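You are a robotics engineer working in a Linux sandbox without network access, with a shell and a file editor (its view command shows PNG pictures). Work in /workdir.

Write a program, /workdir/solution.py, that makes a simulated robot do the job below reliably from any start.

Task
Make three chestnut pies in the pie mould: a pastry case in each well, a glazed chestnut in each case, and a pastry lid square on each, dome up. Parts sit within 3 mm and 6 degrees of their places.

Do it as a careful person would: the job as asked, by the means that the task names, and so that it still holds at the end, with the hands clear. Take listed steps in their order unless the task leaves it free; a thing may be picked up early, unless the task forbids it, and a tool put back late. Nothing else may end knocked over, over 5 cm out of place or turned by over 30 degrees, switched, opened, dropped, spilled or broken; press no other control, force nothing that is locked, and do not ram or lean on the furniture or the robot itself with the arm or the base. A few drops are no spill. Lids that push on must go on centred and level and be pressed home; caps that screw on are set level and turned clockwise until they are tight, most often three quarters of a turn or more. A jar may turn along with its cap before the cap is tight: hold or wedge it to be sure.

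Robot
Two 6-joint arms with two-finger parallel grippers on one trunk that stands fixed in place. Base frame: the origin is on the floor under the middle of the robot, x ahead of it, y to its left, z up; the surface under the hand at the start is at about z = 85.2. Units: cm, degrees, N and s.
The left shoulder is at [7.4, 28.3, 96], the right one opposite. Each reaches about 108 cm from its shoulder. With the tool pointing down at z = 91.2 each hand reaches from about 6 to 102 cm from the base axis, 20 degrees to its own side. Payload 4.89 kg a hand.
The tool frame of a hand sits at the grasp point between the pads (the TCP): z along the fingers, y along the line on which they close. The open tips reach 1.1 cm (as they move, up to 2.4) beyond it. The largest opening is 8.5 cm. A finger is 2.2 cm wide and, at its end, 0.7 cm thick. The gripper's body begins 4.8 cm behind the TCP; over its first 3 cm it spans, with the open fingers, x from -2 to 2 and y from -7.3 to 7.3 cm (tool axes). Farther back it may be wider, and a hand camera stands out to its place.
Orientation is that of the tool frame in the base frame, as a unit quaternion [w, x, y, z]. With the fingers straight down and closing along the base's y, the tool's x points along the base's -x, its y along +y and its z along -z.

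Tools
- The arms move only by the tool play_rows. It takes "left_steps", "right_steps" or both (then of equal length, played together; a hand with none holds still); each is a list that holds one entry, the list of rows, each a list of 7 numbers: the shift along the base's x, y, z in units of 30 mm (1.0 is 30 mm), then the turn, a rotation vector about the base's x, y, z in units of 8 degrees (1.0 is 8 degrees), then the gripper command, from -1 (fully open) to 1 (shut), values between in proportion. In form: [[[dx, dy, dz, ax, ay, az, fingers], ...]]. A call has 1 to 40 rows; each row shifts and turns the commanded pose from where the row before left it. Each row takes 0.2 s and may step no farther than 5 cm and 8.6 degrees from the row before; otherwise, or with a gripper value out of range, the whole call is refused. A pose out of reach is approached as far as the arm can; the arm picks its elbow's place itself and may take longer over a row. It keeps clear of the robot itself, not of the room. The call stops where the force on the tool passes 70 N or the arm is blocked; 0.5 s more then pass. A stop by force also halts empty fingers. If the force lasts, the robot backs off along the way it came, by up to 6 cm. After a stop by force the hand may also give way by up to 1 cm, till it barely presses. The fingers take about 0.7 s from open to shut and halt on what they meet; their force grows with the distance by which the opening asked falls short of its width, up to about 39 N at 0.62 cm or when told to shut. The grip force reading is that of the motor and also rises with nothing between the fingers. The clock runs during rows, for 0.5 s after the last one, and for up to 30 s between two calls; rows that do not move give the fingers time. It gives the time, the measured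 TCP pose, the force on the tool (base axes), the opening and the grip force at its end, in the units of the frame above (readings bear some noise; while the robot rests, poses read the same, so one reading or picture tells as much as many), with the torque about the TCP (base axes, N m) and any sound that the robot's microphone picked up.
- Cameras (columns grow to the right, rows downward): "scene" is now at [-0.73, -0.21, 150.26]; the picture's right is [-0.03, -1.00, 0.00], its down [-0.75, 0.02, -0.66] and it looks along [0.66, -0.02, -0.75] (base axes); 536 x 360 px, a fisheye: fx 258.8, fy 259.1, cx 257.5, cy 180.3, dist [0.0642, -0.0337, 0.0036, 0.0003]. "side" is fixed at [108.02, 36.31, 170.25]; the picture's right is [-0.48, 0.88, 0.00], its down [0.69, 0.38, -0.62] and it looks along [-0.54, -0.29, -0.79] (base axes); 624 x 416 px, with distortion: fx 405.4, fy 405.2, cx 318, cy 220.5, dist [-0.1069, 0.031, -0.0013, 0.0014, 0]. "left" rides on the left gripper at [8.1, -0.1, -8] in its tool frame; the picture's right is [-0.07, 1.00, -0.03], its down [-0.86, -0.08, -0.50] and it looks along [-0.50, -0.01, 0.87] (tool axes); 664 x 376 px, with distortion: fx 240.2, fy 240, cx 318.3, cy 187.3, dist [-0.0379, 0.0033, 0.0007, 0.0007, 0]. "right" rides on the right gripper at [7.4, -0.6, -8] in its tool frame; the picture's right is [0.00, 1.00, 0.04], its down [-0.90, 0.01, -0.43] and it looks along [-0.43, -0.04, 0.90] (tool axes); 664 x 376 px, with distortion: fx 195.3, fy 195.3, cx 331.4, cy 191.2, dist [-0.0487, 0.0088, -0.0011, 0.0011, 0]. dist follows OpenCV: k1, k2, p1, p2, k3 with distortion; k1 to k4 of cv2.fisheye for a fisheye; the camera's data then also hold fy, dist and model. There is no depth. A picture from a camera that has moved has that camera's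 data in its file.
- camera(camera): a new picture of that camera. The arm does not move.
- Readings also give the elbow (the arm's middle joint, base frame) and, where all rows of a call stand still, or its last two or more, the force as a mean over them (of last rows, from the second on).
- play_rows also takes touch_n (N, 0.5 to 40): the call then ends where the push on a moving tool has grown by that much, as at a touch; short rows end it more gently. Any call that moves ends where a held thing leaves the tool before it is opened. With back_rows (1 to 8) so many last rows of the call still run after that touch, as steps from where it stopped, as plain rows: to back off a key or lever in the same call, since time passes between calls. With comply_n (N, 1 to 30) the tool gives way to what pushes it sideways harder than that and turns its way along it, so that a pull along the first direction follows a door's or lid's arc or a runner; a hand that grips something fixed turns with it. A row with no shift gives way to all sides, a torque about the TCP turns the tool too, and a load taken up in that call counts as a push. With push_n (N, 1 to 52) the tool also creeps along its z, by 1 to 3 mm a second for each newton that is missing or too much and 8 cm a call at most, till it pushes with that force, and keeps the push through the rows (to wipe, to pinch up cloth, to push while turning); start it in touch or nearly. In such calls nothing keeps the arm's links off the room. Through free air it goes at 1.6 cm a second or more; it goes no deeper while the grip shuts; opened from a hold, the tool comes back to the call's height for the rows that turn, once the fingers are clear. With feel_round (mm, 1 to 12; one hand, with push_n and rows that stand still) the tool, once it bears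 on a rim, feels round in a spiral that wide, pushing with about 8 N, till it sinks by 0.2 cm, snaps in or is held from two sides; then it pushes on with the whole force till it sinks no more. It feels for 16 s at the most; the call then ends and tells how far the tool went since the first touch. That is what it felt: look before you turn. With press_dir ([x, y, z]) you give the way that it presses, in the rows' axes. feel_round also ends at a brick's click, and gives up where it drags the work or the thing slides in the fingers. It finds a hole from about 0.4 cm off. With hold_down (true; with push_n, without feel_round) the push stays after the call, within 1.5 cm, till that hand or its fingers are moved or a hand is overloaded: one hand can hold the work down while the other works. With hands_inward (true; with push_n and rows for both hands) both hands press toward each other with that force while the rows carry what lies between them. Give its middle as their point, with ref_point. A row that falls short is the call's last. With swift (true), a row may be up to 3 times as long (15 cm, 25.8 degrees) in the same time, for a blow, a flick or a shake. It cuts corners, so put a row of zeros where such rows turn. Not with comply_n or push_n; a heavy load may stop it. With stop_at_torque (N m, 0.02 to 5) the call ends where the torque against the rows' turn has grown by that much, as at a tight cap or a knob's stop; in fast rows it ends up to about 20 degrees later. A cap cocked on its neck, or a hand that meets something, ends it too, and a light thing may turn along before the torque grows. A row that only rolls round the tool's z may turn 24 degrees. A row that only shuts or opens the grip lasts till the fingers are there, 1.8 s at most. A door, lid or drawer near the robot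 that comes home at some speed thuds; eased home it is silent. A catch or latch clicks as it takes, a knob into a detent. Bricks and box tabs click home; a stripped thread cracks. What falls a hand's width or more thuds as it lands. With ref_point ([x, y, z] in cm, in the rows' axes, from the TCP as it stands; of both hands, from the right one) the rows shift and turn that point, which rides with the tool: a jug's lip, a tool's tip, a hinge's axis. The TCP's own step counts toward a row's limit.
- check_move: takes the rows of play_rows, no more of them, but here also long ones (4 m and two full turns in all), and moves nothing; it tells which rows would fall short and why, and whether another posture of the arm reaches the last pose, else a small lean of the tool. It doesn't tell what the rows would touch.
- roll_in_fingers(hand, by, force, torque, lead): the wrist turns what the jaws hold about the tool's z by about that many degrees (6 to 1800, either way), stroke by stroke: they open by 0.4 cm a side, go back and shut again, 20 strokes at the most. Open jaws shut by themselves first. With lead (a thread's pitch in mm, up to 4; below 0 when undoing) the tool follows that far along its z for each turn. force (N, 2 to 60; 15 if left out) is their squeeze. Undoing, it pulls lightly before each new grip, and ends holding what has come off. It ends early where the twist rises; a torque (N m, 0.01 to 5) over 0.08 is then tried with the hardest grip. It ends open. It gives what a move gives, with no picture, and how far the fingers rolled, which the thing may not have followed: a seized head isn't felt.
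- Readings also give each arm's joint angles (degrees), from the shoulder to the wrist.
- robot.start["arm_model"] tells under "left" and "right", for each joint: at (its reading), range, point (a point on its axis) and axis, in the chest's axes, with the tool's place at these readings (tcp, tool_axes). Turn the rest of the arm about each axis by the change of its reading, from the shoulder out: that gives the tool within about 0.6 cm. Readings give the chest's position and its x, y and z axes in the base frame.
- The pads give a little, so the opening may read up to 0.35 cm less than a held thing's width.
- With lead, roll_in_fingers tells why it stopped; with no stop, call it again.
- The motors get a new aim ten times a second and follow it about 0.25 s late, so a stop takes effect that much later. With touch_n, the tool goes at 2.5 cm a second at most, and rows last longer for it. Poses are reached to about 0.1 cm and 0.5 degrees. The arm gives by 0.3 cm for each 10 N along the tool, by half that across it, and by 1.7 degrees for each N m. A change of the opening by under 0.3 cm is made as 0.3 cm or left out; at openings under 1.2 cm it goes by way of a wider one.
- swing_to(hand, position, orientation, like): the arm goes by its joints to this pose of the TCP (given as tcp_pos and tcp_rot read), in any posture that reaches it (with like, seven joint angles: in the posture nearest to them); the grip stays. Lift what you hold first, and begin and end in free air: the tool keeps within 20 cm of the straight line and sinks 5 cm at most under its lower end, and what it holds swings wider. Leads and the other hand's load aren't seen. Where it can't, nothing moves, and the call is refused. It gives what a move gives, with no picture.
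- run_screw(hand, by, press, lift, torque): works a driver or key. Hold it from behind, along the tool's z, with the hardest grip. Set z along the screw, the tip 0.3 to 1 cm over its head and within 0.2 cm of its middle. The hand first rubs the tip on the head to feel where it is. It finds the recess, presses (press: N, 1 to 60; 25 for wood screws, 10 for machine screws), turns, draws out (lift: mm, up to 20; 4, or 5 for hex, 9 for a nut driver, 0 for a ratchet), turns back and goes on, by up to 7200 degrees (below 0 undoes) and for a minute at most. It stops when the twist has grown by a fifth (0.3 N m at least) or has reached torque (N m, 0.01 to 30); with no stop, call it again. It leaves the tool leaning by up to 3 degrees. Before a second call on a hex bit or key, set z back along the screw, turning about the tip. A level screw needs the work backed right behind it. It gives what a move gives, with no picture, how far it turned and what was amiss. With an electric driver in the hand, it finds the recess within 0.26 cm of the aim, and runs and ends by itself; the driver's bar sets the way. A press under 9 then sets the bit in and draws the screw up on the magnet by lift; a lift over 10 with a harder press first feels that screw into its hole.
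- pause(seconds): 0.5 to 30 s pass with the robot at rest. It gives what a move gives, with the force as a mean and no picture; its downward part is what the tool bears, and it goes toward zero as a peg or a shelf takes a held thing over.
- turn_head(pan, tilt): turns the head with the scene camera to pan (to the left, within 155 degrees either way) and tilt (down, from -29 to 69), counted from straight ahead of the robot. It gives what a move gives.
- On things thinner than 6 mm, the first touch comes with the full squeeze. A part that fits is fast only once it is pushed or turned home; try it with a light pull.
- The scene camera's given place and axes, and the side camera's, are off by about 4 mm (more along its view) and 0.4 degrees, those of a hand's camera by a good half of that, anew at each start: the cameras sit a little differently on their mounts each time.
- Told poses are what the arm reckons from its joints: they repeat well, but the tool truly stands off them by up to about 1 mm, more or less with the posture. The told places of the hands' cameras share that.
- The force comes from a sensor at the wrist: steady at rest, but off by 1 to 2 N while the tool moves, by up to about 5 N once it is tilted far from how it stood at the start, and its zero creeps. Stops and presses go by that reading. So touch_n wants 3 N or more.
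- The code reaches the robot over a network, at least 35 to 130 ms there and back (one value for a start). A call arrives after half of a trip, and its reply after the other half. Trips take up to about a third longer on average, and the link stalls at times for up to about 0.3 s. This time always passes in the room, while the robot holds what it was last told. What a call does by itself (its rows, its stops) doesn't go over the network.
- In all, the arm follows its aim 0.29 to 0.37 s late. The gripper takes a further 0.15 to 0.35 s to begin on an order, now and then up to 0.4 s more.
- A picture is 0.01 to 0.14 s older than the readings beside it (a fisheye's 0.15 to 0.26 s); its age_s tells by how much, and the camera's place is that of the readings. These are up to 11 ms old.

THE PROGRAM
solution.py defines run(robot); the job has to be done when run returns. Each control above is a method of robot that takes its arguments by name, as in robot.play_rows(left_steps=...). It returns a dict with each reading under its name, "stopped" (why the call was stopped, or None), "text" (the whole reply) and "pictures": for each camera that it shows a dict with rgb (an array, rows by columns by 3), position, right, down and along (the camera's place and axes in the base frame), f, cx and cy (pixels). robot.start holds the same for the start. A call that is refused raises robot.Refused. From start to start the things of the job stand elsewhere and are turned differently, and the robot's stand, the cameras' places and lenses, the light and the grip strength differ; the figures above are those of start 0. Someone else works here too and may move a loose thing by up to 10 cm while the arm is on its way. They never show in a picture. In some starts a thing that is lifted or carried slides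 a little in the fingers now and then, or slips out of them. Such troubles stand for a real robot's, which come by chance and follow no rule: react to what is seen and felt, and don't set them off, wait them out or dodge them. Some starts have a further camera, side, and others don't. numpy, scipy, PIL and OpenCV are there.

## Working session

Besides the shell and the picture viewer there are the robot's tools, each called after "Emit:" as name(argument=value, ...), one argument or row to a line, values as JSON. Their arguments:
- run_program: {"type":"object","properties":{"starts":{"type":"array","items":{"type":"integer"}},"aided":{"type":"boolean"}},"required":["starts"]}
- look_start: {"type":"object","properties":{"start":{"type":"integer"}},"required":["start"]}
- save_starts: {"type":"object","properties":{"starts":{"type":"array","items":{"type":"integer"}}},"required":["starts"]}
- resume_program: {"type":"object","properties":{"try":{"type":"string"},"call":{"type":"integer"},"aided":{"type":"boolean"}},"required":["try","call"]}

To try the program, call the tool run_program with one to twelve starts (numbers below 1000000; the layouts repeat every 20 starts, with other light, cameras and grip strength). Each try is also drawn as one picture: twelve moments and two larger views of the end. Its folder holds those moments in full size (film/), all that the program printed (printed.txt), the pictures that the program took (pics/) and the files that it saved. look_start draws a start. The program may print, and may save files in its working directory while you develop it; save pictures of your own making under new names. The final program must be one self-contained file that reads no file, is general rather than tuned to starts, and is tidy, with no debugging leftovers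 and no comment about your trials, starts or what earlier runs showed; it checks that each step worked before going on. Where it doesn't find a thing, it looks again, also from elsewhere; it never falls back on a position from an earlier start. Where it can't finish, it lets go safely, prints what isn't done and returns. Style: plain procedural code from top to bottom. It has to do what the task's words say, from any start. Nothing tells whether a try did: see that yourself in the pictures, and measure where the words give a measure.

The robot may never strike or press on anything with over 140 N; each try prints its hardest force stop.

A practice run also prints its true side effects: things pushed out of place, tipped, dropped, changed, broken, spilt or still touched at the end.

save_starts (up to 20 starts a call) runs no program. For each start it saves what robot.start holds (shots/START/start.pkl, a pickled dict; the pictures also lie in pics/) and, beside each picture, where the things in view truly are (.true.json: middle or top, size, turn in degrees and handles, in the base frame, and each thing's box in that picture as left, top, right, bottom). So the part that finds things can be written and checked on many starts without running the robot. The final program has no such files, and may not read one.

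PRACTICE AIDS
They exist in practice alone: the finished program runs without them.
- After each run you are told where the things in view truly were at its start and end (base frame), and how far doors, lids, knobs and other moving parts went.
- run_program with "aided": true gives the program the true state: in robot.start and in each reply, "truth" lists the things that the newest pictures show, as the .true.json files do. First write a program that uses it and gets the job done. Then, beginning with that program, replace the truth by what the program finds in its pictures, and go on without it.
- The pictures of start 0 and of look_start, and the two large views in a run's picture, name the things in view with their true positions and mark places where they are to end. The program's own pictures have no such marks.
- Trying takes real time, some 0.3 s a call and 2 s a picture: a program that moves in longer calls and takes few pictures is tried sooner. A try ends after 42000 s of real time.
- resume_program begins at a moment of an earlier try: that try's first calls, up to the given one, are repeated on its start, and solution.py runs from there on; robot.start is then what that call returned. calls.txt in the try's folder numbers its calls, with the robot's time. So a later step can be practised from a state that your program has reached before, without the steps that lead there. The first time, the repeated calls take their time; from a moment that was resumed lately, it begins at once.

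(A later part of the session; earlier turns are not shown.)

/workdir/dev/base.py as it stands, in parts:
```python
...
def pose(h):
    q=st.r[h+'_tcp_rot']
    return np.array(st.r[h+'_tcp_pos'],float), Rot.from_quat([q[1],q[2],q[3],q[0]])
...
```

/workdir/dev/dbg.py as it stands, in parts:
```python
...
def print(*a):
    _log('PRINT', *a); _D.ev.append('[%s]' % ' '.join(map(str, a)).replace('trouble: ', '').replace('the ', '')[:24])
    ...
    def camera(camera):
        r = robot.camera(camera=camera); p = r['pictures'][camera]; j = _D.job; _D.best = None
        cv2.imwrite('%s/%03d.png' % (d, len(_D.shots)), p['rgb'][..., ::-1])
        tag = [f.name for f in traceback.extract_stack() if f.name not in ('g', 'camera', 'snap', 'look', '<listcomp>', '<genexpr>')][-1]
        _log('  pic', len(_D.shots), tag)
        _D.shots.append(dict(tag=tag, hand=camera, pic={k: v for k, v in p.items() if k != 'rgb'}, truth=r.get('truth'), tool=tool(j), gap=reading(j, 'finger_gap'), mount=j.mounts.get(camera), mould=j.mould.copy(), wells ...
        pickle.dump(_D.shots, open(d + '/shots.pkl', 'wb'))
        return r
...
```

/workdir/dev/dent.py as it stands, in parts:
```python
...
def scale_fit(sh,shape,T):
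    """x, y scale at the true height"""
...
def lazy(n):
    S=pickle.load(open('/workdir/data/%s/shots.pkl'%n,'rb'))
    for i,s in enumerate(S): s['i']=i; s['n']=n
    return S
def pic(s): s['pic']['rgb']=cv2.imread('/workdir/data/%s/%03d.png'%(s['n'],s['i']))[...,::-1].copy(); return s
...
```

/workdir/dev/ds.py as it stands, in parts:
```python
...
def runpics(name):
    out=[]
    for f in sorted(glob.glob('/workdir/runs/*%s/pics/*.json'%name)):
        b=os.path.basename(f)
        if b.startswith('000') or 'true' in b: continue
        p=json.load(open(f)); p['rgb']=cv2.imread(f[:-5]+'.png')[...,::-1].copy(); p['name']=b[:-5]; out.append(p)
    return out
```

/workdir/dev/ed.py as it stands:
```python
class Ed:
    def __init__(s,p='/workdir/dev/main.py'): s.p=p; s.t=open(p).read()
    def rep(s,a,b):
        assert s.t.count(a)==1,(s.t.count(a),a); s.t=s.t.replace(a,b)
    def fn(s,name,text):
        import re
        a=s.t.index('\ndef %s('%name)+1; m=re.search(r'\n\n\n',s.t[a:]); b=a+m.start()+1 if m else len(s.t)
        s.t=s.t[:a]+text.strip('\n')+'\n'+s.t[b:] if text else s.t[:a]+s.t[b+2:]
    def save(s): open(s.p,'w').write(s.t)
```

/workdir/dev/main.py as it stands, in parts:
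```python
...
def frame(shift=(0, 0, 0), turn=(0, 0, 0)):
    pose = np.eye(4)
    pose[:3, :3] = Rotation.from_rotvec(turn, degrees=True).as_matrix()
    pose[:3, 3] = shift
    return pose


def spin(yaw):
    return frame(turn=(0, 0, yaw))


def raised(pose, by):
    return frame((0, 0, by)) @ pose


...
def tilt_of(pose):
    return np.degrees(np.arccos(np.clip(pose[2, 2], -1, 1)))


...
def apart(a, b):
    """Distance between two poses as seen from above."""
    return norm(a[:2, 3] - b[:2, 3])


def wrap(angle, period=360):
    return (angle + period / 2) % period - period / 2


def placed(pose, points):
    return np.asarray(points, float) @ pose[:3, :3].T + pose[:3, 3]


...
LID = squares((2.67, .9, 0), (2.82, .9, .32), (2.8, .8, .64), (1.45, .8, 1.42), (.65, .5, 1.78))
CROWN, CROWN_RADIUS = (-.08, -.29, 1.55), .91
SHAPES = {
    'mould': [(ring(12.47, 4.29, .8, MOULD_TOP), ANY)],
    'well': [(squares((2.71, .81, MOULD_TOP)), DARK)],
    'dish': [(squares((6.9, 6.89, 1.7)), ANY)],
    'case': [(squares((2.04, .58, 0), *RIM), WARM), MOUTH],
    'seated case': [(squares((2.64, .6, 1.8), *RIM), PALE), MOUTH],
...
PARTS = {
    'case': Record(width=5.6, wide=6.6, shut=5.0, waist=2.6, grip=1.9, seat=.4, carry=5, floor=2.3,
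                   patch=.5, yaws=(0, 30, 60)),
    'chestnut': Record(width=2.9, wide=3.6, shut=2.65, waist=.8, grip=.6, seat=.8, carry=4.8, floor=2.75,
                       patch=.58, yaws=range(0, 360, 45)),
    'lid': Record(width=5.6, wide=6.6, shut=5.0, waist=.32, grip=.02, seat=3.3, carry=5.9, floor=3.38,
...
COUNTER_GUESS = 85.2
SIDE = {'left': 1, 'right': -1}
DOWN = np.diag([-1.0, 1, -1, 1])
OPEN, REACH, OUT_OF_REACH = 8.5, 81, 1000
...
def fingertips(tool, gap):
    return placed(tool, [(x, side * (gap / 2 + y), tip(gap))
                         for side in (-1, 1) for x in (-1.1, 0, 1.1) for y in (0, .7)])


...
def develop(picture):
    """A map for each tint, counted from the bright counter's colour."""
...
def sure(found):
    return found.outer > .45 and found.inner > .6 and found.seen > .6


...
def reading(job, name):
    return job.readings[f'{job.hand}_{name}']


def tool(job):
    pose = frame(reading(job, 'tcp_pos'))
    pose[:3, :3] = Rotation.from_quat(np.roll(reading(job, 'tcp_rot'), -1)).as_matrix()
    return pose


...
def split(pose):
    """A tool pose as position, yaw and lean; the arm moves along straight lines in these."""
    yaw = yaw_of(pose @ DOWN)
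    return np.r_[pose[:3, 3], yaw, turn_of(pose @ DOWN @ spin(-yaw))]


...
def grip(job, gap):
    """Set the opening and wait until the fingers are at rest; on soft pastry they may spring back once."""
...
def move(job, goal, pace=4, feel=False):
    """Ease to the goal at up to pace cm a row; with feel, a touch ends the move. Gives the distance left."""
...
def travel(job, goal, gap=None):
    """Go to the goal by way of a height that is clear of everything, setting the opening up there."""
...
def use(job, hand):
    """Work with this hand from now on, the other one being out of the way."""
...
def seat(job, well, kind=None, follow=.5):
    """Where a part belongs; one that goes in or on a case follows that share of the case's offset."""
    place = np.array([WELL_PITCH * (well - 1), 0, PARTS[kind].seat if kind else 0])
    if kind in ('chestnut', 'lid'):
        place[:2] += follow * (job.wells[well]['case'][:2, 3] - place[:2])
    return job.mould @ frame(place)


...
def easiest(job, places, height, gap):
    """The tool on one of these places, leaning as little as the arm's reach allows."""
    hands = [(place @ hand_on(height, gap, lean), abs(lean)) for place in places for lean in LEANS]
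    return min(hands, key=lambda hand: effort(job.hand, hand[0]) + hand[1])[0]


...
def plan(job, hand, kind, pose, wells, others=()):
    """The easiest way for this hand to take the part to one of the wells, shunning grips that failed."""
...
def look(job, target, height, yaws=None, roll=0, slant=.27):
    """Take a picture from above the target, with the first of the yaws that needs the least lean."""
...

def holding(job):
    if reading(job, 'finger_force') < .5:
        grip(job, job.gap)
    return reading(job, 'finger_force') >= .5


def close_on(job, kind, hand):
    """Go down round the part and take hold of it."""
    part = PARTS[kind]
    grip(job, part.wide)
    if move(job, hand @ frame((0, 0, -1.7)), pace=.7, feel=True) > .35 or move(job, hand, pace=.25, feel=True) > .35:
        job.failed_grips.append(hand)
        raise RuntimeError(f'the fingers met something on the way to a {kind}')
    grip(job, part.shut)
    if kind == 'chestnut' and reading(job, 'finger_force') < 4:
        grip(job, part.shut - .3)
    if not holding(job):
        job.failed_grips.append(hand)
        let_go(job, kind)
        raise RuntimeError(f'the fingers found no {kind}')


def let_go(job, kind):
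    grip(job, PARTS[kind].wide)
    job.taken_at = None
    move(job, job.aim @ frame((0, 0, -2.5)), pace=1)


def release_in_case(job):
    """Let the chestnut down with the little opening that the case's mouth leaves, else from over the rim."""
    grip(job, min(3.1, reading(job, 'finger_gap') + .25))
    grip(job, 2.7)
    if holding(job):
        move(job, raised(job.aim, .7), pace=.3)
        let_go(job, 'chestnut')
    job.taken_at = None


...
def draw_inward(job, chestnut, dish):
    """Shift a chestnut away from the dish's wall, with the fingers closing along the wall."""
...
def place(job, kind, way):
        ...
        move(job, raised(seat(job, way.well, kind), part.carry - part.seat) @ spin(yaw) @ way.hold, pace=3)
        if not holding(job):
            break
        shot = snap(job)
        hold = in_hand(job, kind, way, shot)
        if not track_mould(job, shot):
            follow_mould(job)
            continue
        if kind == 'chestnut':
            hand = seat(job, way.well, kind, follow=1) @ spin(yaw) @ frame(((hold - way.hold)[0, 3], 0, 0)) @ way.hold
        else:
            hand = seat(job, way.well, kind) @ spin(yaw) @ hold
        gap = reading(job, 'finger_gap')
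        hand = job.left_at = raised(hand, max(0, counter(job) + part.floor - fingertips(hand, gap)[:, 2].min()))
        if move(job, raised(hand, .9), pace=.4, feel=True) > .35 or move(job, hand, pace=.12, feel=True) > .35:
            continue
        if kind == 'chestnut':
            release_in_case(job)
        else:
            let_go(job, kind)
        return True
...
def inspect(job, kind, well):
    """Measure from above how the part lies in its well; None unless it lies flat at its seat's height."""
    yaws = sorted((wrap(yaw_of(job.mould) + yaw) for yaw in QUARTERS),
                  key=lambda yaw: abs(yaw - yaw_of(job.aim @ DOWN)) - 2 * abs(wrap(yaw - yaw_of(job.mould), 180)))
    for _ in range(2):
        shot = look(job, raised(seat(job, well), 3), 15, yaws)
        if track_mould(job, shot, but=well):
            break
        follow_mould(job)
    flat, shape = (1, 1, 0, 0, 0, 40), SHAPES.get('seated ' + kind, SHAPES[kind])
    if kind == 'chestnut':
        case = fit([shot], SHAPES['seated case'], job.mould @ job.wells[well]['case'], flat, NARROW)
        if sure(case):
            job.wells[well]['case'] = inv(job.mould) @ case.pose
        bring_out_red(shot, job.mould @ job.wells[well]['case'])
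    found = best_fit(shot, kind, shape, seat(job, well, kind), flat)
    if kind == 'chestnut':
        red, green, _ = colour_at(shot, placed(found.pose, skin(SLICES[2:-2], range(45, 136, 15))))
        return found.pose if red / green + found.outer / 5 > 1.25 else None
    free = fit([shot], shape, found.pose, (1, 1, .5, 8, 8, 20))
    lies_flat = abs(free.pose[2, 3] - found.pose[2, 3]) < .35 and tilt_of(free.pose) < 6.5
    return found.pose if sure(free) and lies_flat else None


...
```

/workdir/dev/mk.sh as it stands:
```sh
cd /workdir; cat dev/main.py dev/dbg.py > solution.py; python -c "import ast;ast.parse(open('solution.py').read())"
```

```bash
cd /workdir/dev && cat > e43.py <<'E'


def run(robot):
    job = Record(robot=robot, readings=dict(robot.start), hand='left', parked=False, gap=2.65, aim=None,
                 taken_at=None, left_at=None, slipped=None, failed_grips=[], cleared=[],
                 mounts={hand: np.eye(4) for hand in SIDE}, counters={'left':85.24},
                 mould=frame((60, 10, COUNTER_GUESS)), mould_seen=False, wells=[{}, {}, {}])
    ims=[]; log=open('log.txt','w')
    job.hand='right'; job.aim=tool(job); job.gap=OPEN
    eye=frame((61.2,-6.3,88.5))@spin(50)@frame(turn=(0,-48,0))@frame((3,0,9))@DOWN
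    travel(job,raised(eye,6)); move(job,eye,pace=1)
    job.hand='left'; job.aim=tool(job); job.gap=2.65
    def note(tag):
        r=robot.camera(camera='right'); im=r['pictures']['right']['rgb']; ims.append(cv2.resize(im[100:260,250:410],None,fx=2,fy=2,interpolation=cv2.INTER_CUBIC))
        T=[(t['name'][7:10],t['centre'],t['yaw'],t['tilt']) for t in r['truth'] if np.hypot(t['centre'][0]-61.2,t['centre'][1]+6.3)<2 and 'mould' not in t['name']]
        print(tag,reading(job,'finger_gap'),reading(job,'finger_force'),reading(job,'ft_force'),'tips %.2f'%(fingertips(tool(job),reading(job,'finger_gap'))[:,2].min()-85.24),*T,file=log,flush=True)
    note('down'); grip(job, min(3.1, reading(job, 'finger_gap') + .25)); note('open')
    grip(job,2.7); note('2.7'); move(job, raised(job.aim, .7), pace=.3); note('up')
    grip(job,3.6); note('3.6'); move(job, job.aim @ frame((0, 0, -2.5)), pace=1); note('away')
    move(job, job.aim @ frame((0, 0, 2.5)), pace=1); grip(job,2.7); note('back'); move(job, job.aim @ frame((0, 0, -2.5)), pace=1); note('away')
    cv2.imwrite('/workdir/v/a.png',np.vstack([np.hstack(ims[:4]),np.hstack(ims[4:])])[...,::-1])
E
cat main.py e43.py > ../solution.py
```

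```text
(no output)
```

Emit:
resume_program(
  try="035_start504",
  call=225,
  aided=true,
)

```text
start 504: the program ran to its end; ended at 396 s after 22 calls; force stops 0; side effects: mp case1 is still touched; mp nut3 is still touched; picture: runs/039_start504/film.png
truly, at the start (base frame, cm): pie mould middle [61.2, -6.3, 86.3], turned 50.0 degrees; pastry case middle [61.4, 27.2, 87.3], turned -148.0 degrees; glazed chestnut middle [53.1, 2.9, 86.8], turned -115.0 degrees; pastry lid middle [29.7, -11.9, 86.7], turned -26.0 degrees; pastry case middle [76.4, 29.1, 86.7], turned -105.0 degrees; glazed chestnut middle [51.0, 8.0, 86.8], turned 135.0 degrees; pastry lid middle [37.2, -15.8, 86.7], turned 159.0 degrees; pastry case middle [73.3, 13.3, 87.3], turned -143.0 degrees; glazed chestnut middle [48.4, 3.2, 86.8], turned 97.0 degrees; pastry lid middle [44.9, -23.5, 86.7], turned -40.0 degrees; green board middle [38.0, -16.5, 85.5], turned 51.0 degrees; shallow chestnut dish middle [50.5, 3.7, 86.1], turned 42.0 degrees; blue board middle [67.7, 18.1, 85.5], turned 51.0 degrees; small pan support middle [84.6, -16.4, 87.9], turned 50.0 degrees
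truly, at the end (base frame, cm): pie mould middle [61.2, -6.3, 86.3], turned 50.0 degrees; pastry case middle [61.1, -6.3, 90.2], turned 140.0 degrees; glazed chestnut middle [55.9, -12.6, 87.1], turned -129.0 degrees; pastry lid middle [29.7, -11.9, 86.7], turned -26.0 degrees; pastry case middle [55.8, -12.4, 87.1], turned 140.0 degrees; glazed chestnut middle [66.7, -0.1, 87.1], turned 54.0 degrees; pastry lid middle [37.2, -15.8, 86.7], turned 159.0 degrees; pastry case middle [66.6, -0.1, 87.1], turned -130.0 degrees; glazed chestnut middle [61.2, -6.4, 91.5], turned 50.0 degrees; pastry lid middle [44.9, -23.5, 86.7], turned -40.0 degrees; shallow chestnut dish middle [50.5, 3.7, 86.1], turned 42.0 degrees; green board middle [38.0, -16.5, 85.5], turned 51.0 degrees; small pan support middle [84.6, -16.4, 87.9], turned 50.0 degrees; blue board middle [67.7, 18.1, 85.5], turned 51.0 degrees; large pan support middle [87.8, -35.3, 87.9], turned 27.0 degrees; scale power button middle [94.0, 19.1, 87.0], slid to -0.0 (shut 0.0, open 0.2)
truly, parts that move: scale power button slides from 0 (shut) to 2 (open) mm: -0 at the start, -0 to -0 on the way, -0 at the end; scale tare button slides from 0 (shut) to 2 (open) mm: -0 at the start, -0 to -0 on the way, -0 at the end
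```

```bash
cd /workdir && cat runs/039*/log.txt; grep -h -B4 -A3 "grip 2.70 3.0" runs/0[23]*/log.txt | grep -v "pic\|track" | cut -c1-140
```

```text
down 2.95 10.3 [0.1, -0.1, 3.1] tips 2.80 ('cas', [61.1, -6.3, 87.1], 140.0, 0) ('che', [61.2, -6.4, 88.4], 50.0, 1)
open 3.16 0.1 [0.0, 0.0, 2.9] tips 2.79 ('cas', [61.1, -6.3, 87.1], 140.0, 0) ('che', [61.2, -6.4, 88.4], 50.0, 1)
2.7 2.95 7.6 [0.1, 0.1, 3.5] tips 2.80 ('cas', [61.1, -6.3, 87.1], 140.0, 0) ('che', [61.2, -6.4, 88.4], 50.0, 1)
up 2.95 7.5 [-0.7, -0.6, -0.3] tips 3.41 ('cas', [61.1, -6.3, 87.7], 140.0, 0) ('che', [61.2, -6.4, 89.0], 50.0, 1)
3.6 3.77 0.0 [-0.6, -0.4, -0.3] tips 3.47 ('cas', [61.1, -6.3, 87.8], 140.0, 0) ('che', [61.2, -6.4, 89.1], 50.0, 2)
away 3.77 0.0 [-0.4, -0.9, -0.6] tips 6.01 ('cas', [61.1, -6.3, 90.3], 140.0, 0) ('che', [61.2, -6.4, 91.7], 50.0, 2)
back 2.95 6.6 [-0.2, -0.8, 0.5] tips 3.40 ('cas', [61.1, -6.3, 87.7], 140.0, 0) ('che', [61.2, -6.4, 88.9], 50.0, 1)
away 2.95 6.7 [-0.4, 0.1, -0.3] tips 5.96 ('cas', [61.1, -6.3, 90.2], 140.0, 0) ('che', [61.2, -6.4, 91.5], 50.0, 1)
342    in_hand <-0.03 0.02 0.11 y-0.2 t0.0>  o0.98 i0.98 s0.60 3.0 11.9
349    grip 3.10 3.21 0.0 [-0.4, -0.5, -0.4] <66.38 -1.07 90.31 y-55.3 t0.3> err [-0.05 -0.    0.02]
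351    grip 2.70 3.0 12.2 [-0.1, -0.2, 0.6] <66.38 -1.07 90.32 y-55.3 t0.3> err [-0.05 -0.    0.03]
351    place  -> True
--
283    in_hand <-0.12 0.04 0.17 y-0.1 t0.0>  o0.98 i0.98 s0.62 3.01 10.0
291    grip 3.10 3.18 0.1 [0.2, 0.2, -0.1] <53.67 31.36 89.29 y-8.8 t0.1> err [-0.02  0.   -0.02]
294    grip 2.70 3.01 8.4 [-0.2, 0.2, -0.1] <53.67 31.35 89.29 y-8.8 t0.1> err [-0.02 -0.01 -0.02]
297    grip 3.60 3.6 0.1 [0.3, 0.1, -0.1] <53.70 31.38 90.00 y-8.8 t0.1> err [ 0.01  0.02 -0.01]
299    place  -> True
--
531    in_hand <-0.07 -0.03 0.16 y-0.4 t0.0>  o0.96 i0.96 s0.61 3.0 9.4
539    grip 3.10 3.21 0.0 [0.5, 0.0, -0.7] <59.17 -3.38 89.51 y-11.6 t0.3> err [ 0.   -0.03 -0.01]
542    grip 2.70 3.0 8.3 [0.6, -0.2, -0.1] <59.17 -3.38 89.53 y-11.6 t0.3> err [ 0.   -0.03  0.01]
545    grip 3.60 3.59 0.0 [0.2, -0.3, -0.2] <59.12 -3.39 90.23 y-11.6 t0.3> err [-0.05 -0.03  0.01]
547    place  -> True
```

View /workdir/v/a.png

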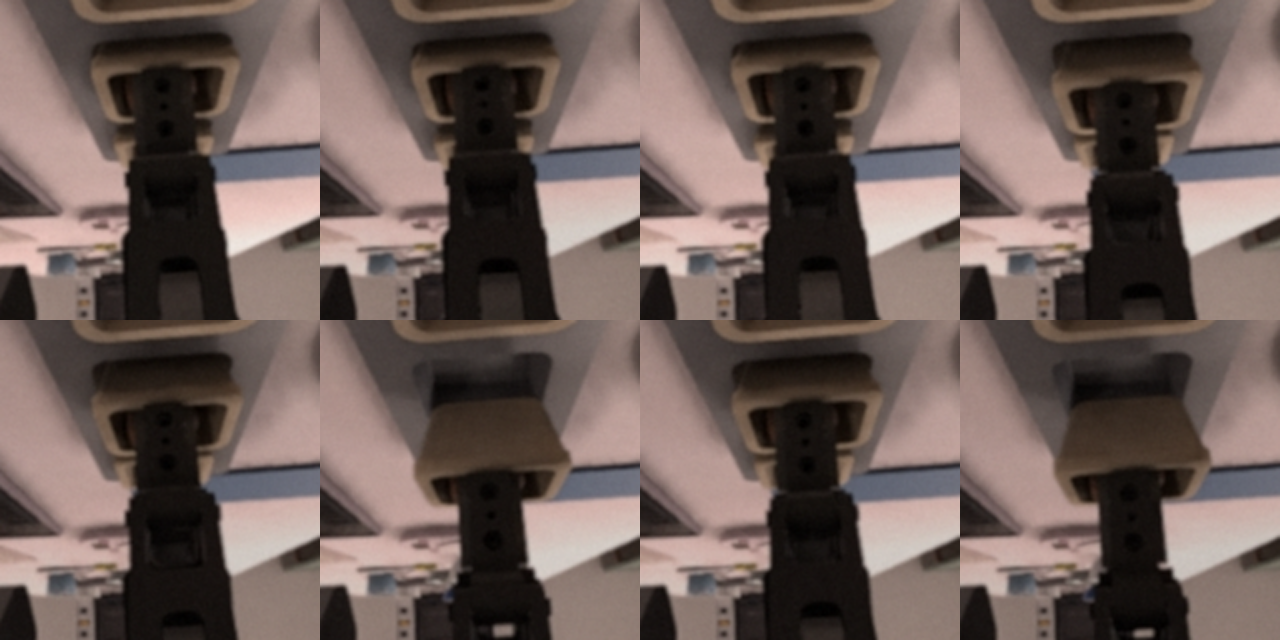

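```bash
cd /workdir/dev && python - <<'E'
from dent import *
import re
P=runpics('035_start504'); m=lazy('036_start504')[9]['mount']
for i,xy in ((26,(55.8,-12.4)),(27,(61.1,-6.3)),(28,(66.6,-.1))):
    sh=develop(P[i]); sh.eye=sh.eye@m
    print(i,560*(1-scale_fit(sh,SHAPES['seated case'],frame((*xy,85.62),(0,0,-40)))[0]))
R=[]
for f in glob.glob('../runs/0[23]*/log.txt'):
    t=open(f).read()
    for x in re.finditer(r"PLACE  chestnut.*lean(\d+).*\n.*pic.*\n.*in_hand .* (\S+) (\S+)\n.*track.*\n((?:.*STOP.*\n)*).*grip (\S+) (\S+) \S+ \[(.*), (.*), (.*?)\].*\n.*grip 2.70 (\S+) (\S+).*\n(?:.*\n){1,7}?.*inspect.*TRUE \[(.*)\]",t):
        g=x.groups(); tr=np.array(g[11].split(),float); R.append((float(g[1]),float(g[2]),float(g[8]),float(g[10]),norm(tr[:2]),tr[4],int(g[0])))
R=np.array(R)
for lo,hi in ((0,2.8),(2.8,2.86),(2.86,2.91),(2.91,2.95),(2.95,2.99),(2.99,4)):
    A=R[(R[:,0]>=lo)&(R[:,0]<hi)]
    if len(A): print(lo,hi,len(A),'grip F',A[:,1].mean().round(1),'Fz max',A[:,2].max(),'held',(A[:,3]>1).sum(),'off',A[:,4].mean().round(2),A[:,4].max().round(2),'tilt',A[:,5].max(),'lean',A[:,6].max())
E
```

```text
26 [21.49 -0.44]
27 [-3.82 17.84]
28 [-3.54  4.58]
2.86 2.91 2 grip F 5.4 Fz max -0.3 held 0 off 0.58 0.71 tilt 0.0 lean 0.0
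2.91 2.95 7 grip F 8.9 Fz max 0.8 held 0 off 0.49 0.71 tilt 0.0 lean 0.0
2.95 2.99 42 grip F 8.8 Fz max 1.2 held 0 off 0.41 0.75 tilt 0.0 lean 0.0
2.99 4 19 grip F 10.3 Fz max 1.0 held 3 off 0.43 0.92 tilt 142.0 lean 5.0
```

```bash
cd /workdir/dev && grep -l "inspect ('chestnut.* 14[0-9]\.  \]" ../runs/0*/log.txt; f=$(grep -l "inspect ('chestnut.* 14[0-9]\.  \]" ../runs/0*/log.txt | head -1); grep -m1 -B22 "inspect ('chestnut.* 14[0-9]\.  \]" $f | grep -v "pic \|stray\|spot_parts" | cut -c1-150
python - <<'E'
t=open('e41.py').read()
a=t.index("    todo=[]")
t=t[:a]+'''    # a case is put on the counter's bare spot no more; drop chestnuts in the dish's middle
    D=P([t for t in T if 'dish' in t['name']][0]); part=PARTS['chestnut']; use(job,'left'); job.counters['left']=job.mould[2,3]
    def nuts():
        return [t for t in robot.camera(camera='left')['truth'] if t['name']=='glazed chestnut' and apart(P(t),D)<7]
    for w in (0,2):
        look(job,D,20); t=min(nuts(),key=lambda t:apart(P(t),D)); way=plan(job,'left','chestnut',P(t),[w]); hand=P(t)@spin(way.yaw)@way.hold
        travel(job,raised(hand,3),3.6)
        if apart(P(t),D)>3: draw_inward(job,P(t),D); look(job,D,20); t=min(nuts(),key=lambda t:apart(P(t),D)); hand=P(t)@spin(way.yaw)@way.hold; travel(job,raised(hand,3),3.6)
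        move(job,hand,pace=1); grip(job,2.65); travel(job,raised(seat(job,w),2)@way.hold); grip(job,3.6)
    look(job,D,20); t=nuts()[0]; travel(job,raised(P(t),7)@spin(-t['yaw'])@DOWN,3.6); draw_inward(job,P(t),D); look(job,D,20); t=nuts()[0]
    for c in range(75):
        if t['tilt']>5: break
        h,g=[(1.35,3.15),(1.7,3.25),(2.05,3.3),(2.05,3.6),(2.6,3.6)][c%5]
        hand=easiest(job,[P(t)@spin(q) for q in (90,270)],part.grip,part.shut)@frame((rng.normal(0,.08),0,0),(0,0,rng.normal(0,4)))
        job.gap=3.6; move(job,raised(hand,2.5)); move(job,hand,pace=1); grip(job,2.65); r0=reading(job,'finger_gap'),reading(job,'finger_force')
        to=frame([*D[:2,3],hand[2,3]+h])@DOWN; move(job,raised(hand,h),pace=1); move(job,to,pace=1); grip(job,g); move(job,raised(to,3))
        t=nuts()[0]; print('R',h,g,*r0,*(P(t)-D)[:2,3].round(1),t['yaw'],t['tilt'],file=log,flush=True)
'''
open('e44.py','w').write(t)
E
cat main.py e44.py > ../solution.py
```

```text
../runs/024_start200/log.txt
322    inspect ('chestnut', 2) <-0.15 -0.04 0.80 y-112.8 t0.0> 85.54 y-145.1 t0.0> o0.90 i0.94 s1.00 TRUE [-0.43 -0.04  0.05 35.22  0.  ]
322    check  -> True
322 BRING  chestnut [(16 -13 0.33), (16 6 0.25), (46 13 1.00), (52 10 1.00)]
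325 PICK  chestnut way(left c0 <46.28 13.23 85.51 y-118.5 t0.0> q90 lean0 w1) 
328    spot_dish  -> <49.28 12.29 85.14 y-0.0 t0.0>
330    grip 3.60 3.56 0.0 [-0.6, -0.3, -0.5] <46.26 13.21 91.69 y-28.7 t0.3> err [-0.02 -0.02 -0.05]
337    grip 2.65 3.0 11.9 [-0.3, 0.1, 0.4] <46.29 13.27 88.54 y-28.2 t0.3> err [0.   0.01 0.01]
337    pick  -> True
337 PLACE  chestnut way(left c0 <46.28 13.23 85.51 y-118.5 t0.0> q90 lean0 w1)
342    in_hand <-0.03 0.02 0.11 y-0.2 t0.0>  o0.98 i0.98 s0.60 3.0 11.9
342    track True <66.43 -1.09 85.14 y-145.3 t0.0> o0.88 i0.69 s0.76
349    grip 3.10 3.21 0.0 [-0.4, -0.5, -0.4] <66.38 -1.07 90.31 y-55.3 t0.3> err [-0.05 -0.    0.02]
351    grip 2.70 3.0 12.2 [-0.1, -0.2, 0.6] <66.38 -1.07 90.32 y-55.3 t0.3> err [-0.05 -0.    0.03]
351    place  -> True
354    track True <66.40 -1.08 85.14 y-145.3 t0.0> o0.88 i0.81 s1.00
354    inspect ('chestnut', 1) <0.15 -0.78 0.80 y159.3 t0.0>  85.54 y-55.0 t0.0> o0.84 i0.98 s1.00 TRUE [  0.09  -0.92   0.25 -27.72 142.  ]
```

Emit:
run_program(
  starts=[504],
  aided=true,
)

```text
start 504: the program crashed; ended at 10 s after 5 calls; force stops 0; side effects: none; picture: runs/040_start504/film.png
truly, at the start (base frame, cm): pie mould middle [61.2, -6.3, 86.3], turned 50.0 degrees; pastry case middle [61.4, 27.2, 87.3], turned -148.0 degrees; glazed chestnut middle [53.1, 2.9, 86.8], turned -115.0 degrees; pastry lid middle [29.7, -11.9, 86.7], turned -26.0 degrees; pastry case middle [76.4, 29.1, 86.7], turned -105.0 degrees; glazed chestnut middle [51.0, 8.0, 86.8], turned 135.0 degrees; pastry lid middle [37.2, -15.8, 86.7], turned 159.0 degrees; pastry case middle [73.3, 13.3, 87.3], turned -143.0 degrees; glazed chestnut middle [48.4, 3.2, 86.8], turned 97.0 degrees; pastry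 lid middle [44.9, -23.5, 86.7], turned -40.0 degrees; green board middle [38.0, -16.5, 85.5], turned 51.0 degrees; shallow chestnut dish middle [50.5, 3.7, 86.1], turned 42.0 degrees; blue board middle [67.7, 18.1, 85.5], turned 51.0 degrees; small pan support middle [84.6, -16.4, 87.9], turned 50.0 degrees
truly, at the end (base frame, cm): pie mould middle [61.2, -6.3, 86.3], turned 50.0 degrees; pastry case middle [61.4, 27.2, 87.3], turned -148.0 degrees; glazed chestnut middle [53.1, 2.9, 86.8], turned -115.0 degrees; pastry lid middle [29.7, -11.9, 86.7], turned -26.0 degrees; pastry case middle [76.4, 29.1, 86.7], turned -105.0 degrees; glazed chestnut middle [51.0, 8.0, 86.8], turned 135.0 degrees; pastry lid middle [37.2, -15.8, 86.7], turned 159.0 degrees; pastry case middle [73.3, 13.3, 87.3], turned -143.0 degrees; glazed chestnut middle [48.4, 3.2, 86.8], turned 97.0 degrees; pastry lid middle [44.9, -23.5, 86.7], turned -40.0 degrees
Traceback (most recent call last):
  File "solution.py", line 1221, in run
    D=P([t for t in T if 'dish' in t['name']][0]); part=PARTS['chestnut']; use(job,'left'); job.counters['left']=job.mould[2,3]
        ~~~~~~~~~~~~~~~~~~~~~~~~~~~~~~~~~~~~~^^^
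IndexError: list index out of range
```

```bash
cd /workdir && python - <<'E'
import numpy as np,glob
A=np.array([l.split()[1:] for f in glob.glob('runs/040*/log.txt') for l in open(f) if l[0]=='R'],float)
for k in sorted(set(map(tuple,A[:,:2]))):
    B=A[(A[:,:2]==k).all(1)]; d=np.hypot(B[:,4],B[:,5]); print(*k,len(B),'off',d.mean().round(2),d.max().round(2),'xy',B[:,4:6].mean(0).round(2),'rel',(B[:,4:6]*np.sign(B[:,6:7])).mean(0).round(2),B[:,4:6].std(0).round(2),'yaw err',abs(abs(B[:,6])-90).max(),'tilt',B[:,7].max(),'gap',B[:,2].max())
E
```

```text
Traceback (most recent call last):
  File "<stdin>", line 3, in <module>
IndexError: too many indices for array: array is 1-dimensional, but 2 were indexed
```

```bash
cd /workdir/dev && sed -i "s/D=P(\[t for t in T if 'dish'/D=P([t for t in robot.start['truth'] if 'dish'/" e44.py && cat main.py e44.py > ../solution.py
```

```text
(no output)
```

Emit:
run_program(
  starts=[504],
  aided=true,
)

```text
start 504: the program ran to its end; ended at 927 s after 802 calls; force stops 0; side effects: none; picture: runs/041_start504/film.png
truly, at the start (base frame, cm): pie mould middle [61.2, -6.3, 86.3], turned 50.0 degrees; pastry case middle [61.4, 27.2, 87.3], turned -148.0 degrees; glazed chestnut middle [53.1, 2.9, 86.8], turned -115.0 degrees; pastry lid middle [29.7, -11.9, 86.7], turned -26.0 degrees; pastry case middle [76.4, 29.1, 86.7], turned -105.0 degrees; glazed chestnut middle [51.0, 8.0, 86.8], turned 135.0 degrees; pastry lid middle [37.2, -15.8, 86.7], turned 159.0 degrees; pastry case middle [73.3, 13.3, 87.3], turned -143.0 degrees; glazed chestnut middle [48.4, 3.2, 86.8], turned 97.0 degrees; pastry lid middle [44.9, -23.5, 86.7], turned -40.0 degrees; green board middle [38.0, -16.5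, 85.5], turned 51.0 degrees; shallow chestnut dish middle [50.5, 3.7, 86.1], turned 42.0 degrees; blue board middle [67.7, 18.1, 85.5], turned 51.0 degrees; small pan support middle [84.6, -16.4, 87.9], turned 50.0 degrees
truly, at the end (base frame, cm): pie mould middle [61.2, -6.3, 86.3], turned 50.0 degrees; pastry case middle [61.4, 27.2, 87.3], turned -148.0 degrees; glazed chestnut middle [65.9, 0.1, 86.7], turned -35.0 degrees; pastry lid middle [29.7, -11.9, 86.7], turned -26.0 degrees; pastry case middle [76.4, 29.1, 86.7], turned -105.0 degrees; glazed chestnut middle [50.6, 2.8, 86.8], turned 82.0 degrees; pastry lid middle [37.2, -15.8, 86.7], turned 159.0 degrees; pastry case middle [73.3, 13.3, 87.3], turned -143.0 degrees; glazed chestnut middle [56.4, -12.8, 86.7], turned 134.0 degrees; pastry lid middle [44.9, -23.5, 86.7], turned -40.0 degrees; shallow chestnut dish middle [50.5, 3.7, 86.1], turned 42.0 degrees; blue board middle [67.7, 18.1, 85.5], turned 51.0 degrees; green board middle [38.0, -16.5, 85.5], turned 51.0 degrees; small pan support middle [84.6, -16.4, 87.9], turned 50.0 degrees
truly, parts that move: scale power button slides from 0 (shut) to 2 (open) mm: -0 at the start, -0 to -0 on the way, -0 at the end
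```

```bash
cd /workdir && cat > dev/t44.py <<'E'
import numpy as np,glob,sys
A=np.array([l.split()[1:] for f in glob.glob('runs/%s*/log.txt'%sys.argv[1]) for l in open(f) if l[0]=='R'],float)
for k in sorted(set(map(tuple,A[:,:2]))):
    B=A[(A[:,:2]==k).all(1)]; d=np.hypot(B[:,4],B[:,5]); rel=B[:,4:6]*np.sign(B[:,6:7]); print(*k,len(B),'off',d.mean().round(2),d.max().round(2),'rel',rel.mean(0).round(2),rel.std(0).round(2),'yaw err',abs(abs(B[:,6])-90).max(),'tilt',B[:,7].max(),'gap',B[:,2].max())
E
python dev/t44.py 041
```

```text
1.35 3.15 15 off 0.5 0.64 rel [ 0.16 -0.45] [0.14 0.08] yaw err 11.0 tilt 0.0 gap 3.0
1.7 3.25 15 off 0.59 0.71 rel [ 0.13 -0.57] [0.1  0.07] yaw err 10.0 tilt 0.0 gap 3.0
2.05 3.3 15 off 0.8 1.03 rel [ 0.3  -0.73] [0.14 0.15] yaw err 13.0 tilt 0.0 gap 3.0
2.05 3.6 15 off 0.87 1.21 rel [ 0.24 -0.83] [0.14 0.14] yaw err 12.0 tilt 0.0 gap 3.0
2.6 3.6 15 off 1.16 1.52 rel [ 0.35 -1.1 ] [0.18 0.16] yaw err 13.0 tilt 0.0 gap 3.0
```

```bash
cd /workdir/dev && cat > t45.py <<'E'
from ev2 import *; import re,sys
R=[]
for p in sys.argv[1:]:
  for f in glob.glob('../runs/%s*/log.txt'%p):
    t=open(f).read()
    for b in t.split('PLACE  chestnut')[1:]:
        b=b.split('BRING')[0].split('REVIEW')[0]
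        x=re.search(r"place  -> True\n(?:.*\n){1,3}?.*inspect.*?<(\S+) (\S+) \S+ y(\S+) .*TRUE \[(.*)\]",b)
        if x:
            tr=np.array(x.group(4).split(),float); y=float(x.group(3)); y+=wrap(tr[3]-y,90); R.append([*(spin(-y)[:2,:2]@tr[:2]),*tr[2:],b.count('NUDGE')])
R=np.array(R); print(len(R),'median',np.median(R,0),'std',R.std(0),'nudges',R[:,5].mean(),R[:,5].max()); print(np.sort(R[:,0]).round(1)); print(np.sort(R[:,1]).round(1)); print('tilts',R[R[:,4]>0][:,4])
E
python t45.py 02 03
```

```text
71 median [-0.35 -0.14 -0.05  6.47  0.    2.  ] std [ 0.24  0.2   0.06 10.01 16.73  1.94] nudges 2.0985915492957745 9.0
[-0.7 -0.7 -0.7 -0.6 -0.6 -0.6 -0.6 -0.6 -0.6 -0.6 -0.6 -0.6 -0.6 -0.6 -0.6 -0.5 -0.5 -0.5 -0.5 -0.5 -0.5 -0.5 -0.5 -0.5 -0.5 -0.4 -0.4 -0.4 -0.4 -0.4 -0.4 -0.4 -0.4
 -0.4 -0.4 -0.3 -0.3 -0.3 -0.3 -0.3 -0.3 -0.3 -0.3 -0.3 -0.3 -0.2 -0.2 -0.2 -0.2 -0.2 -0.2 -0.2 -0.2 -0.2 -0.2 -0.2 -0.1 -0.1 -0.1 -0.1 -0.1 -0.1 -0.1 -0.   0.   0.
  0.   0.1  0.2  0.3  0.4]
[-0.4 -0.4 -0.4 -0.4 -0.4 -0.4 -0.4 -0.4 -0.3 -0.3 -0.3 -0.3 -0.3 -0.3 -0.3 -0.3 -0.3 -0.3 -0.2 -0.2 -0.2 -0.2 -0.2 -0.2 -0.2 -0.2 -0.2 -0.2 -0.2 -0.2 -0.2 -0.2 -0.2
 -0.2 -0.2 -0.1 -0.1 -0.1 -0.1 -0.1 -0.1 -0.1 -0.1 -0.1 -0.1 -0.1 -0.1 -0.1 -0.1 -0.1 -0.1 -0.1 -0.1 -0.  -0.  -0.  -0.  -0.  -0.  -0.  -0.   0.   0.   0.   0.   0.
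  0.   0.1  0.4  0.7  0.8]
tilts [142.]
```

```bash
cd /workdir/dev && cp main.py main_v5.py && python - <<'E'
from ed import *
e=Ed()
e.t=e.t.replace("wide=6.6, shut=5.0,","wide=6.6, shut=5.25,")
e.rep("seat=.8, carry=4.8, floor=2.75,","seat=.8, carry=4.8, floor=3.42,")
e.rep("CROWN, CROWN_RADIUS = (-.08, -.29, 1.55), .91\n","CROWN, CROWN_RADIUS = (-.08, -.29, 1.55), .91\nLEAD = (.5, .2, 0)  # a chestnut rocks to one side as it lands, so it is let go this far to the other\n")
e.fn('release_in_case','')
e.fn('holding','''
def holding(job):
    """Whether the fingers hold something; in doubt they are given time, then closed a little more."""
    for closer in (0, .3):
        if reading(job, 'finger_force') < .5:
            grip(job, job.gap - closer)
    return reading(job, 'finger_force') >= .5
''')
e.rep('''            hand = seat(job, way.well, kind, follow=1) @ spin(yaw) @ frame(((hold - way.hold)[0, 3], 0, 0)) @ way.hold
        else:
            hand = seat(job, way.well, kind) @ spin(yaw) @ hold
''','''            hold = frame(placed(spin(-way.yaw), LEAD) + (hold - way.hold)[:3, 3] * (1, 0, 0)) @ way.hold
        hand = seat(job, way.well, kind) @ spin(yaw) @ hold
''')
e.rep('''        if kind == 'chestnut':
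            release_in_case(job)
        else:
            let_go(job, kind)
''','''        let_go(job, kind)
''')
e.rep('''    lies_flat = abs(free.pose[2, 3] - found.pose[2, 3]) < .35 and tilt_of(free.pose) < 6.5
    return found.pose if sure(free) and lies_flat else None
''','''    # A pastry that is a little out of shape seems to lie too low, and tilted as well.
    rise = (free.pose - found.pose)[2, 3]
    lies_flat = -.9 < rise < .35 and tilt_of(free.pose) + 8 * min(rise, 0) < 6.5
    return found.pose if sure(free) and lies_flat and (kind == 'case' or free.inner > .7) else None
''')
e.save()
E
python t27.py 024 027 033 2>&1 | tail; sh mk.sh
```

```text
024_start219 27 chestnut [ 0.74 -0.49 -0.55 30.16]
024_start219 62 lid [0.24 0.24 0.01 0.05]
024_start219 63 lid [ 0.21  0.14  0.15 -0.29]
027_start306 53 chestnut [ 0.24 -0.19 -0.15 -9.58]
027_start307 28 chestnut [  0.38   0.09  -0.37 -96.24]
None 027_start310 81 lid
case 102 rms 0.073 [0.12 0.17] [ 0.02  0.01 -0.09] track/outer/inner [[1.35, 1.5], [0.98, 0.99], [0.76, 0.84]]
chestnut 198 rms 0.103 [0.15 0.74] [ 0.    0.01 -0.51] track/outer/inner [[1.36, 1.5], [0.29, 0.51], [0.29, 0.51]]
lid 97 rms 0.090 [0.14 0.24] [ 0.04  0.01 -0.06] track/outer/inner [[0.98, 1.48], [0.78, 0.88], [0.9, 0.91]]
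```

Emit:
run_program(
  starts=[504,313,410,411],
  aided=true,
)

```text
start 504: the program ran to its end; ended at 600 s after 352 calls; force stops 0; side effects: none; picture: runs/042_start504/film.png
truly, at the start (base frame, cm): pie mould middle [61.2, -6.3, 86.3], turned 50.0 degrees; pastry case middle [61.4, 27.2, 87.3], turned -148.0 degrees; glazed chestnut middle [53.1, 2.9, 86.8], turned -115.0 degrees; pastry lid middle [29.7, -11.9, 86.7], turned -26.0 degrees; pastry case middle [76.4, 29.1, 86.7], turned -105.0 degrees; glazed chestnut middle [51.0, 8.0, 86.8], turned 135.0 degrees; pastry lid middle [37.2, -15.8, 86.7], turned 159.0 degrees; pastry case middle [73.3, 13.3, 87.3], turned -143.0 degrees; glazed chestnut middle [48.4, 3.2, 86.8], turned 97.0 degrees; pastry lid middle [44.9, -23.5, 86.7], turned -40.0 degrees; green board middle [38.0, -16.5, 85.5], turned 51.0 degrees; shallow chestnut dish middle [50.5, 3.7, 86.1], turned 42.0 degrees; blue board middle [67.7, 18.1, 85.5], turned 51.0 degrees; small pan support middle [84.6, -16.4, 87.9], turned 50.0 degrees
truly, at the end (base frame, cm): pie mould middle [67.8, -6.7, 86.3], turned 49.0 degrees; pastry case middle [67.9, -6.6, 87.1], turned 139.0 degrees; glazed chestnut middle [73.1, -0.6, 87.1], turned -133.0 degrees; pastry lid middle [62.4, -12.8, 89.4], turned -41.0 degrees; pastry case middle [62.5, -12.9, 87.1], turned -131.0 degrees; glazed chestnut middle [62.4, -12.8, 87.1], turned 53.0 degrees; pastry lid middle [67.9, -6.6, 89.4], turned 139.0 degrees; pastry case middle [73.3, -0.5, 87.1], turned -131.0 degrees; glazed chestnut middle [67.8, -6.7, 87.1], turned 47.0 degrees; pastry lid middle [73.2, -0.5, 89.4], turned -41.0 degrees
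truly, parts that move: scale power button slides from 0 (shut) to 2 (open) mm: -0 at the start, -0 to -0 on the way, -0 at the end; scale tare button slides from 0 (shut) to 2 (open) mm: -0 at the start, -0 to -0 on the way, -0 at the end
M ca C F F ca ca / ch D ch N N ch N N ch N N N / li A li A li /
OK 0.08 0.15 0.15 | 0.12/y4 0.05 0.13 | 0.11 0.14 0.04 | 68 pics

start 313: the program ran to its end; ended at 492 s after 297 calls; force stops 0; side effects: none; picture: runs/042_start313/film.png
truly, at the start (base frame, cm): pie mould middle [65.4, -7.5, 86.6], turned -142.0 degrees; pastry case middle [36.0, -12.7, 87.6], turned 42.0 degrees; glazed chestnut middle [59.0, 5.2, 87.1], turned -149.0 degrees; pastry lid middle [82.8, 7.6, 87.0], turned 46.0 degrees; pastry case middle [82.4, 25.6, 87.0], turned 111.0 degrees; glazed chestnut middle [59.4, 11.7, 87.1], turned 140.0 degrees; pastry lid middle [42.9, -17.3, 87.0], turned 134.0 degrees; pastry case middle [74.7, 10.3, 87.6], turned 130.0 degrees; glazed chestnut middle [56.0, 8.1, 87.1], turned -126.0 degrees; pastry lid middle [48.9, -23.7, 87.0], turned 170.0 degrees; green board middle [41.8, -19.2, 85.8], turned 45.0 degrees; shallow chestnut dish middle [58.7, 7.7, 86.3], turned 46.0 degrees; blue board middle [75.5, 12.7, 85.8], turned 48.0 degrees
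truly, at the end (base frame, cm): pie mould middle [65.4, -7.5, 86.6], turned -142.0 degrees; pastry case middle [71.9, -2.6, 87.4], turned 38.0 degrees; glazed chestnut middle [58.9, -12.6, 87.4], turned -142.0 degrees; pastry lid middle [58.9, -12.5, 89.7], turned 38.0 degrees; pastry case middle [65.4, -7.6, 87.4], turned 38.0 degrees; glazed chestnut middle [65.5, -7.6, 87.4], turned 35.0 degrees; pastry lid middle [71.8, -2.5, 89.7], turned 128.0 degrees; pastry case middle [58.9, -12.6, 87.4], turned 128.0 degrees; glazed chestnut middle [71.8, -2.7, 87.4], turned -140.0 degrees; pastry lid middle [65.4, -7.4, 89.7], turned 128.0 degrees
truly, parts that move: scale power button slides from 0 (shut) to 2 (open) mm: -0 at the start, -0 to -0 on the way, -0 at the end; scale tare button slides from 0 (shut) to 2 (open) mm: -0 at the start, -0 to -0 on the way, -0 at the end
M ca C F ca ca / ch D ch N N ch N ch N N / li li li /
OK 0.21 0.11 0.09 | 0.29 0.15/y-3 0.09 | 0.09 0.10 0.11 | 61 pics

start 410: the program ran to its end; ended at 482 s after 301 calls; force stops 0; side effects: none; picture: runs/042_start410/film.png
truly, at the start (base frame, cm): pie mould middle [62.3, -10.8, 86.4], turned 63.0 degrees; pastry case middle [82.2, 24.0, 86.8], turned -62.0 degrees; glazed chestnut middle [48.8, -7.0, 86.9], turned -53.0 degrees; pastry lid middle [44.2, -25.6, 86.8], turned -19.0 degrees; pastry case middle [58.8, 9.3, 86.8], turned -37.0 degrees; glazed chestnut middle [45.4, -2.9, 86.9], turned 108.0 degrees; pastry lid middle [37.4, -21.3, 86.8], turned -30.0 degrees; pastry case middle [33.6, -13.3, 87.4], turned -112.0 degrees; glazed chestnut middle [42.5, -5.4, 86.9], turned -96.0 degrees; pastry lid middle [80.8, 4.8, 86.8], turned -115.0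 degrees; shallow chestnut dish middle [46.5, -5.8, 86.2], turned 46.0 degrees; large pan support middle [87.1, -44.7, 88.0], turned 29.0 degrees; green board middle [39.5, -20.6, 85.6], turned 42.0 degrees; blue board middle [73.8, 12.7, 85.6], turned 46.0 degrees
truly, at the end (base frame, cm): pie mould middle [62.3, -10.8, 86.4], turned 63.0 degrees; pastry case middle [62.3, -10.8, 87.2], turned -117.0 degrees; glazed chestnut middle [66.0, -3.4, 87.2], turned -127.0 degrees; pastry lid middle [62.4, -10.8, 89.5], turned -27.0 degrees; pastry case middle [58.6, -18.1, 87.2], turned -27.0 degrees; glazed chestnut middle [58.4, -18.2, 87.2], turned 65.0 degrees; pastry lid middle [66.1, -3.6, 89.5], turned -27.0 degrees; pastry case middle [66.1, -3.6, 87.2], turned -117.0 degrees; glazed chestnut middle [62.2, -10.8, 87.2], turned -119.0 degrees; pastry lid middle [58.7, -18.1, 89.5], turned -26.0 degrees
truly, parts that move: scale power button slides from 0 (shut) to 2 (open) mm: -0 at the start, -0 to -0 on the way, -0 at the end; scale tare button slides from 0 (shut) to 2 (open) mm: -0 at the start, -0 to -0 on the way, -0 at the end
M ca C F ca ca / ch N ch ch N / li li li slip !check li S(none true t0 d3.2) li li /
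OK 0.05 0.05 0.16 | 0.22 0.11 0.10/y-10 | 0.11 0.10 0.15 | 68 pics

start 411: the program ran to its end; ended at 546 s after 319 calls; force stops 0; side effects: none; picture: runs/042_start411/film.png
truly, at the start (base frame, cm): pie mould middle [60.7, 4.6, 85.2], turned -96.0 degrees; pastry case middle [61.9, -18.4, 86.1], turned 98.0 degrees; glazed chestnut middle [42.3, 4.3, 85.6], turned 124.0 degrees; pastry lid middle [43.0, -17.9, 85.6], turned -104.0 degrees; pastry case middle [42.5, 16.3, 85.5], turned -180.0 degrees; glazed chestnut middle [37.3, 5.9, 85.6], turned -42.0 degrees; pastry lid middle [53.8, -18.6, 85.6], turned 112.0 degrees; pastry case middle [62.6, 26.4, 86.1], turned -25.0 degrees; glazed chestnut middle [37.4, -0.5, 85.6], turned 165.0 degrees; pastry lid middle [46.1, 31.1, 85.6], turned 112.0 degrees; blue board middle [53.2, 29.1, 84.4], turned 82.0 degrees; green board middle [51.8, -16.4, 84.4], turned 90.0 degrees; kitchen scale middle [59.7, 47.6, 85.2], turned 120.0 degrees; scale power button middle [65.8, 45.3, 85.8], slid to -0.0 (shut 0.0, open 0.2); shallow chestnut dish middle [39.7, 3.5, 84.9], turned 71.0 degrees; scale tare button middle [60.3, 53.3, 85.8], slid to -0.0 (shut 0.0, open 0.2)
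truly, at the end (base frame, cm): pie mould middle [60.7, 4.6, 85.2], turned -96.0 degrees; pastry case middle [61.5, 12.8, 85.9], turned 174.0 degrees; glazed chestnut middle [61.5, 12.8, 85.9], turned 81.0 degrees; pastry lid middle [60.6, 4.6, 88.3], turned -95.0 degrees; pastry case middle [59.8, -3.6, 85.9], turned 174.0 degrees; glazed chestnut middle [59.9, -3.6, 85.9], turned -96.0 degrees; pastry lid middle [61.4, 12.7, 88.3], turned 174.0 degrees; pastry case middle [60.6, 4.6, 85.9], turned -5.0 degrees; glazed chestnut middle [60.7, 4.6, 85.9], turned -96.0 degrees; pastry lid middle [59.7, -3.6, 88.3], turned 84.0 degrees; kitchen scale middle [59.7, 47.6, 85.2], turned 120.0 degrees; egg wash bowl middle [63.3, 72.6, 86.4], turned 79.0 degrees; blue board middle [53.2, 29.1, 84.4], turned 82.0 degrees
truly, parts that move: scale power button slides from 0 (shut) to 2 (open) mm: -0 at the start, -0 to -0 on the way, -0 at the end; scale tare button slides from 0 (shut) to 2 (open) mm: -0 at the start, -0 to -0 on the way, -0 at the end
M ca C F ca ca / ch D ch N N ch N ch D ch N N / li !pick li li li /
OK 0.07 0.11 0.09 | 0.07/y-3 0.05 0.07 | 0.14 0.10 0.17 | 65 pics
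```

```bash
cd /workdir/dev && python dent.py 042; python t45.py 042; grep -h "in_hand" ../runs/042*/log.txt | awk '$(NF-1)>4{printf "%s/%s ",$(NF-1),$NF}'; grep -c "grip 4.9" ../runs/042*/log.txt
```

```text
042_start313 c0/3 c-2/-1 c-1/2 l-2/1 l-1/1 l-2/0
042_start410 c-4/-1 c-4/-1 c-5/-2 l-13/-3 l-12/-4 l-15/-4
042_start411 c2/5 c2/4 c3/5 l2/4 l-6/5 l3/5
042_start504 c-3/0 c-2/0 c-3/-1 l-7/-1 l-8/-1 l-3/-1
12 median [-0.33  0.02  0.05 -1.65  0.    2.  ] std [0.14 0.18 0.04 3.18 0.   0.76] nudges 1.5833333333333333 3.0
[-0.5 -0.4 -0.4 -0.4 -0.4 -0.3 -0.3 -0.3 -0.2 -0.2 -0.1 -0. ]
[-0.3 -0.2 -0.1 -0.1 -0.1 -0.   0.1  0.1  0.1  0.2  0.2  0.3]
tilts []
5.28/1.1 5.28/0.7 5.28/1.5 5.28/1.6 5.28/1.1 5.28/1.7 5.27/0.9 5.27/1.0 5.27/1.1 5.3/0.7 5.27/1.9 5.27/1.4 5.29/1.0 5.29/1.2 5.29/1.6 5.29/1.1 5.29/1.8 5.29/1.4 5.28/1.8 5.28/1.3 5.28/1.4 5.28/1.2 5.24/1.2 5.28/1.4 5.28/1.4 ../runs/042_start313/log.txt:0
../runs/042_start410/log.txt:2
../runs/042_start411/log.txt:0
../runs/042_start504/log.txt:0
```

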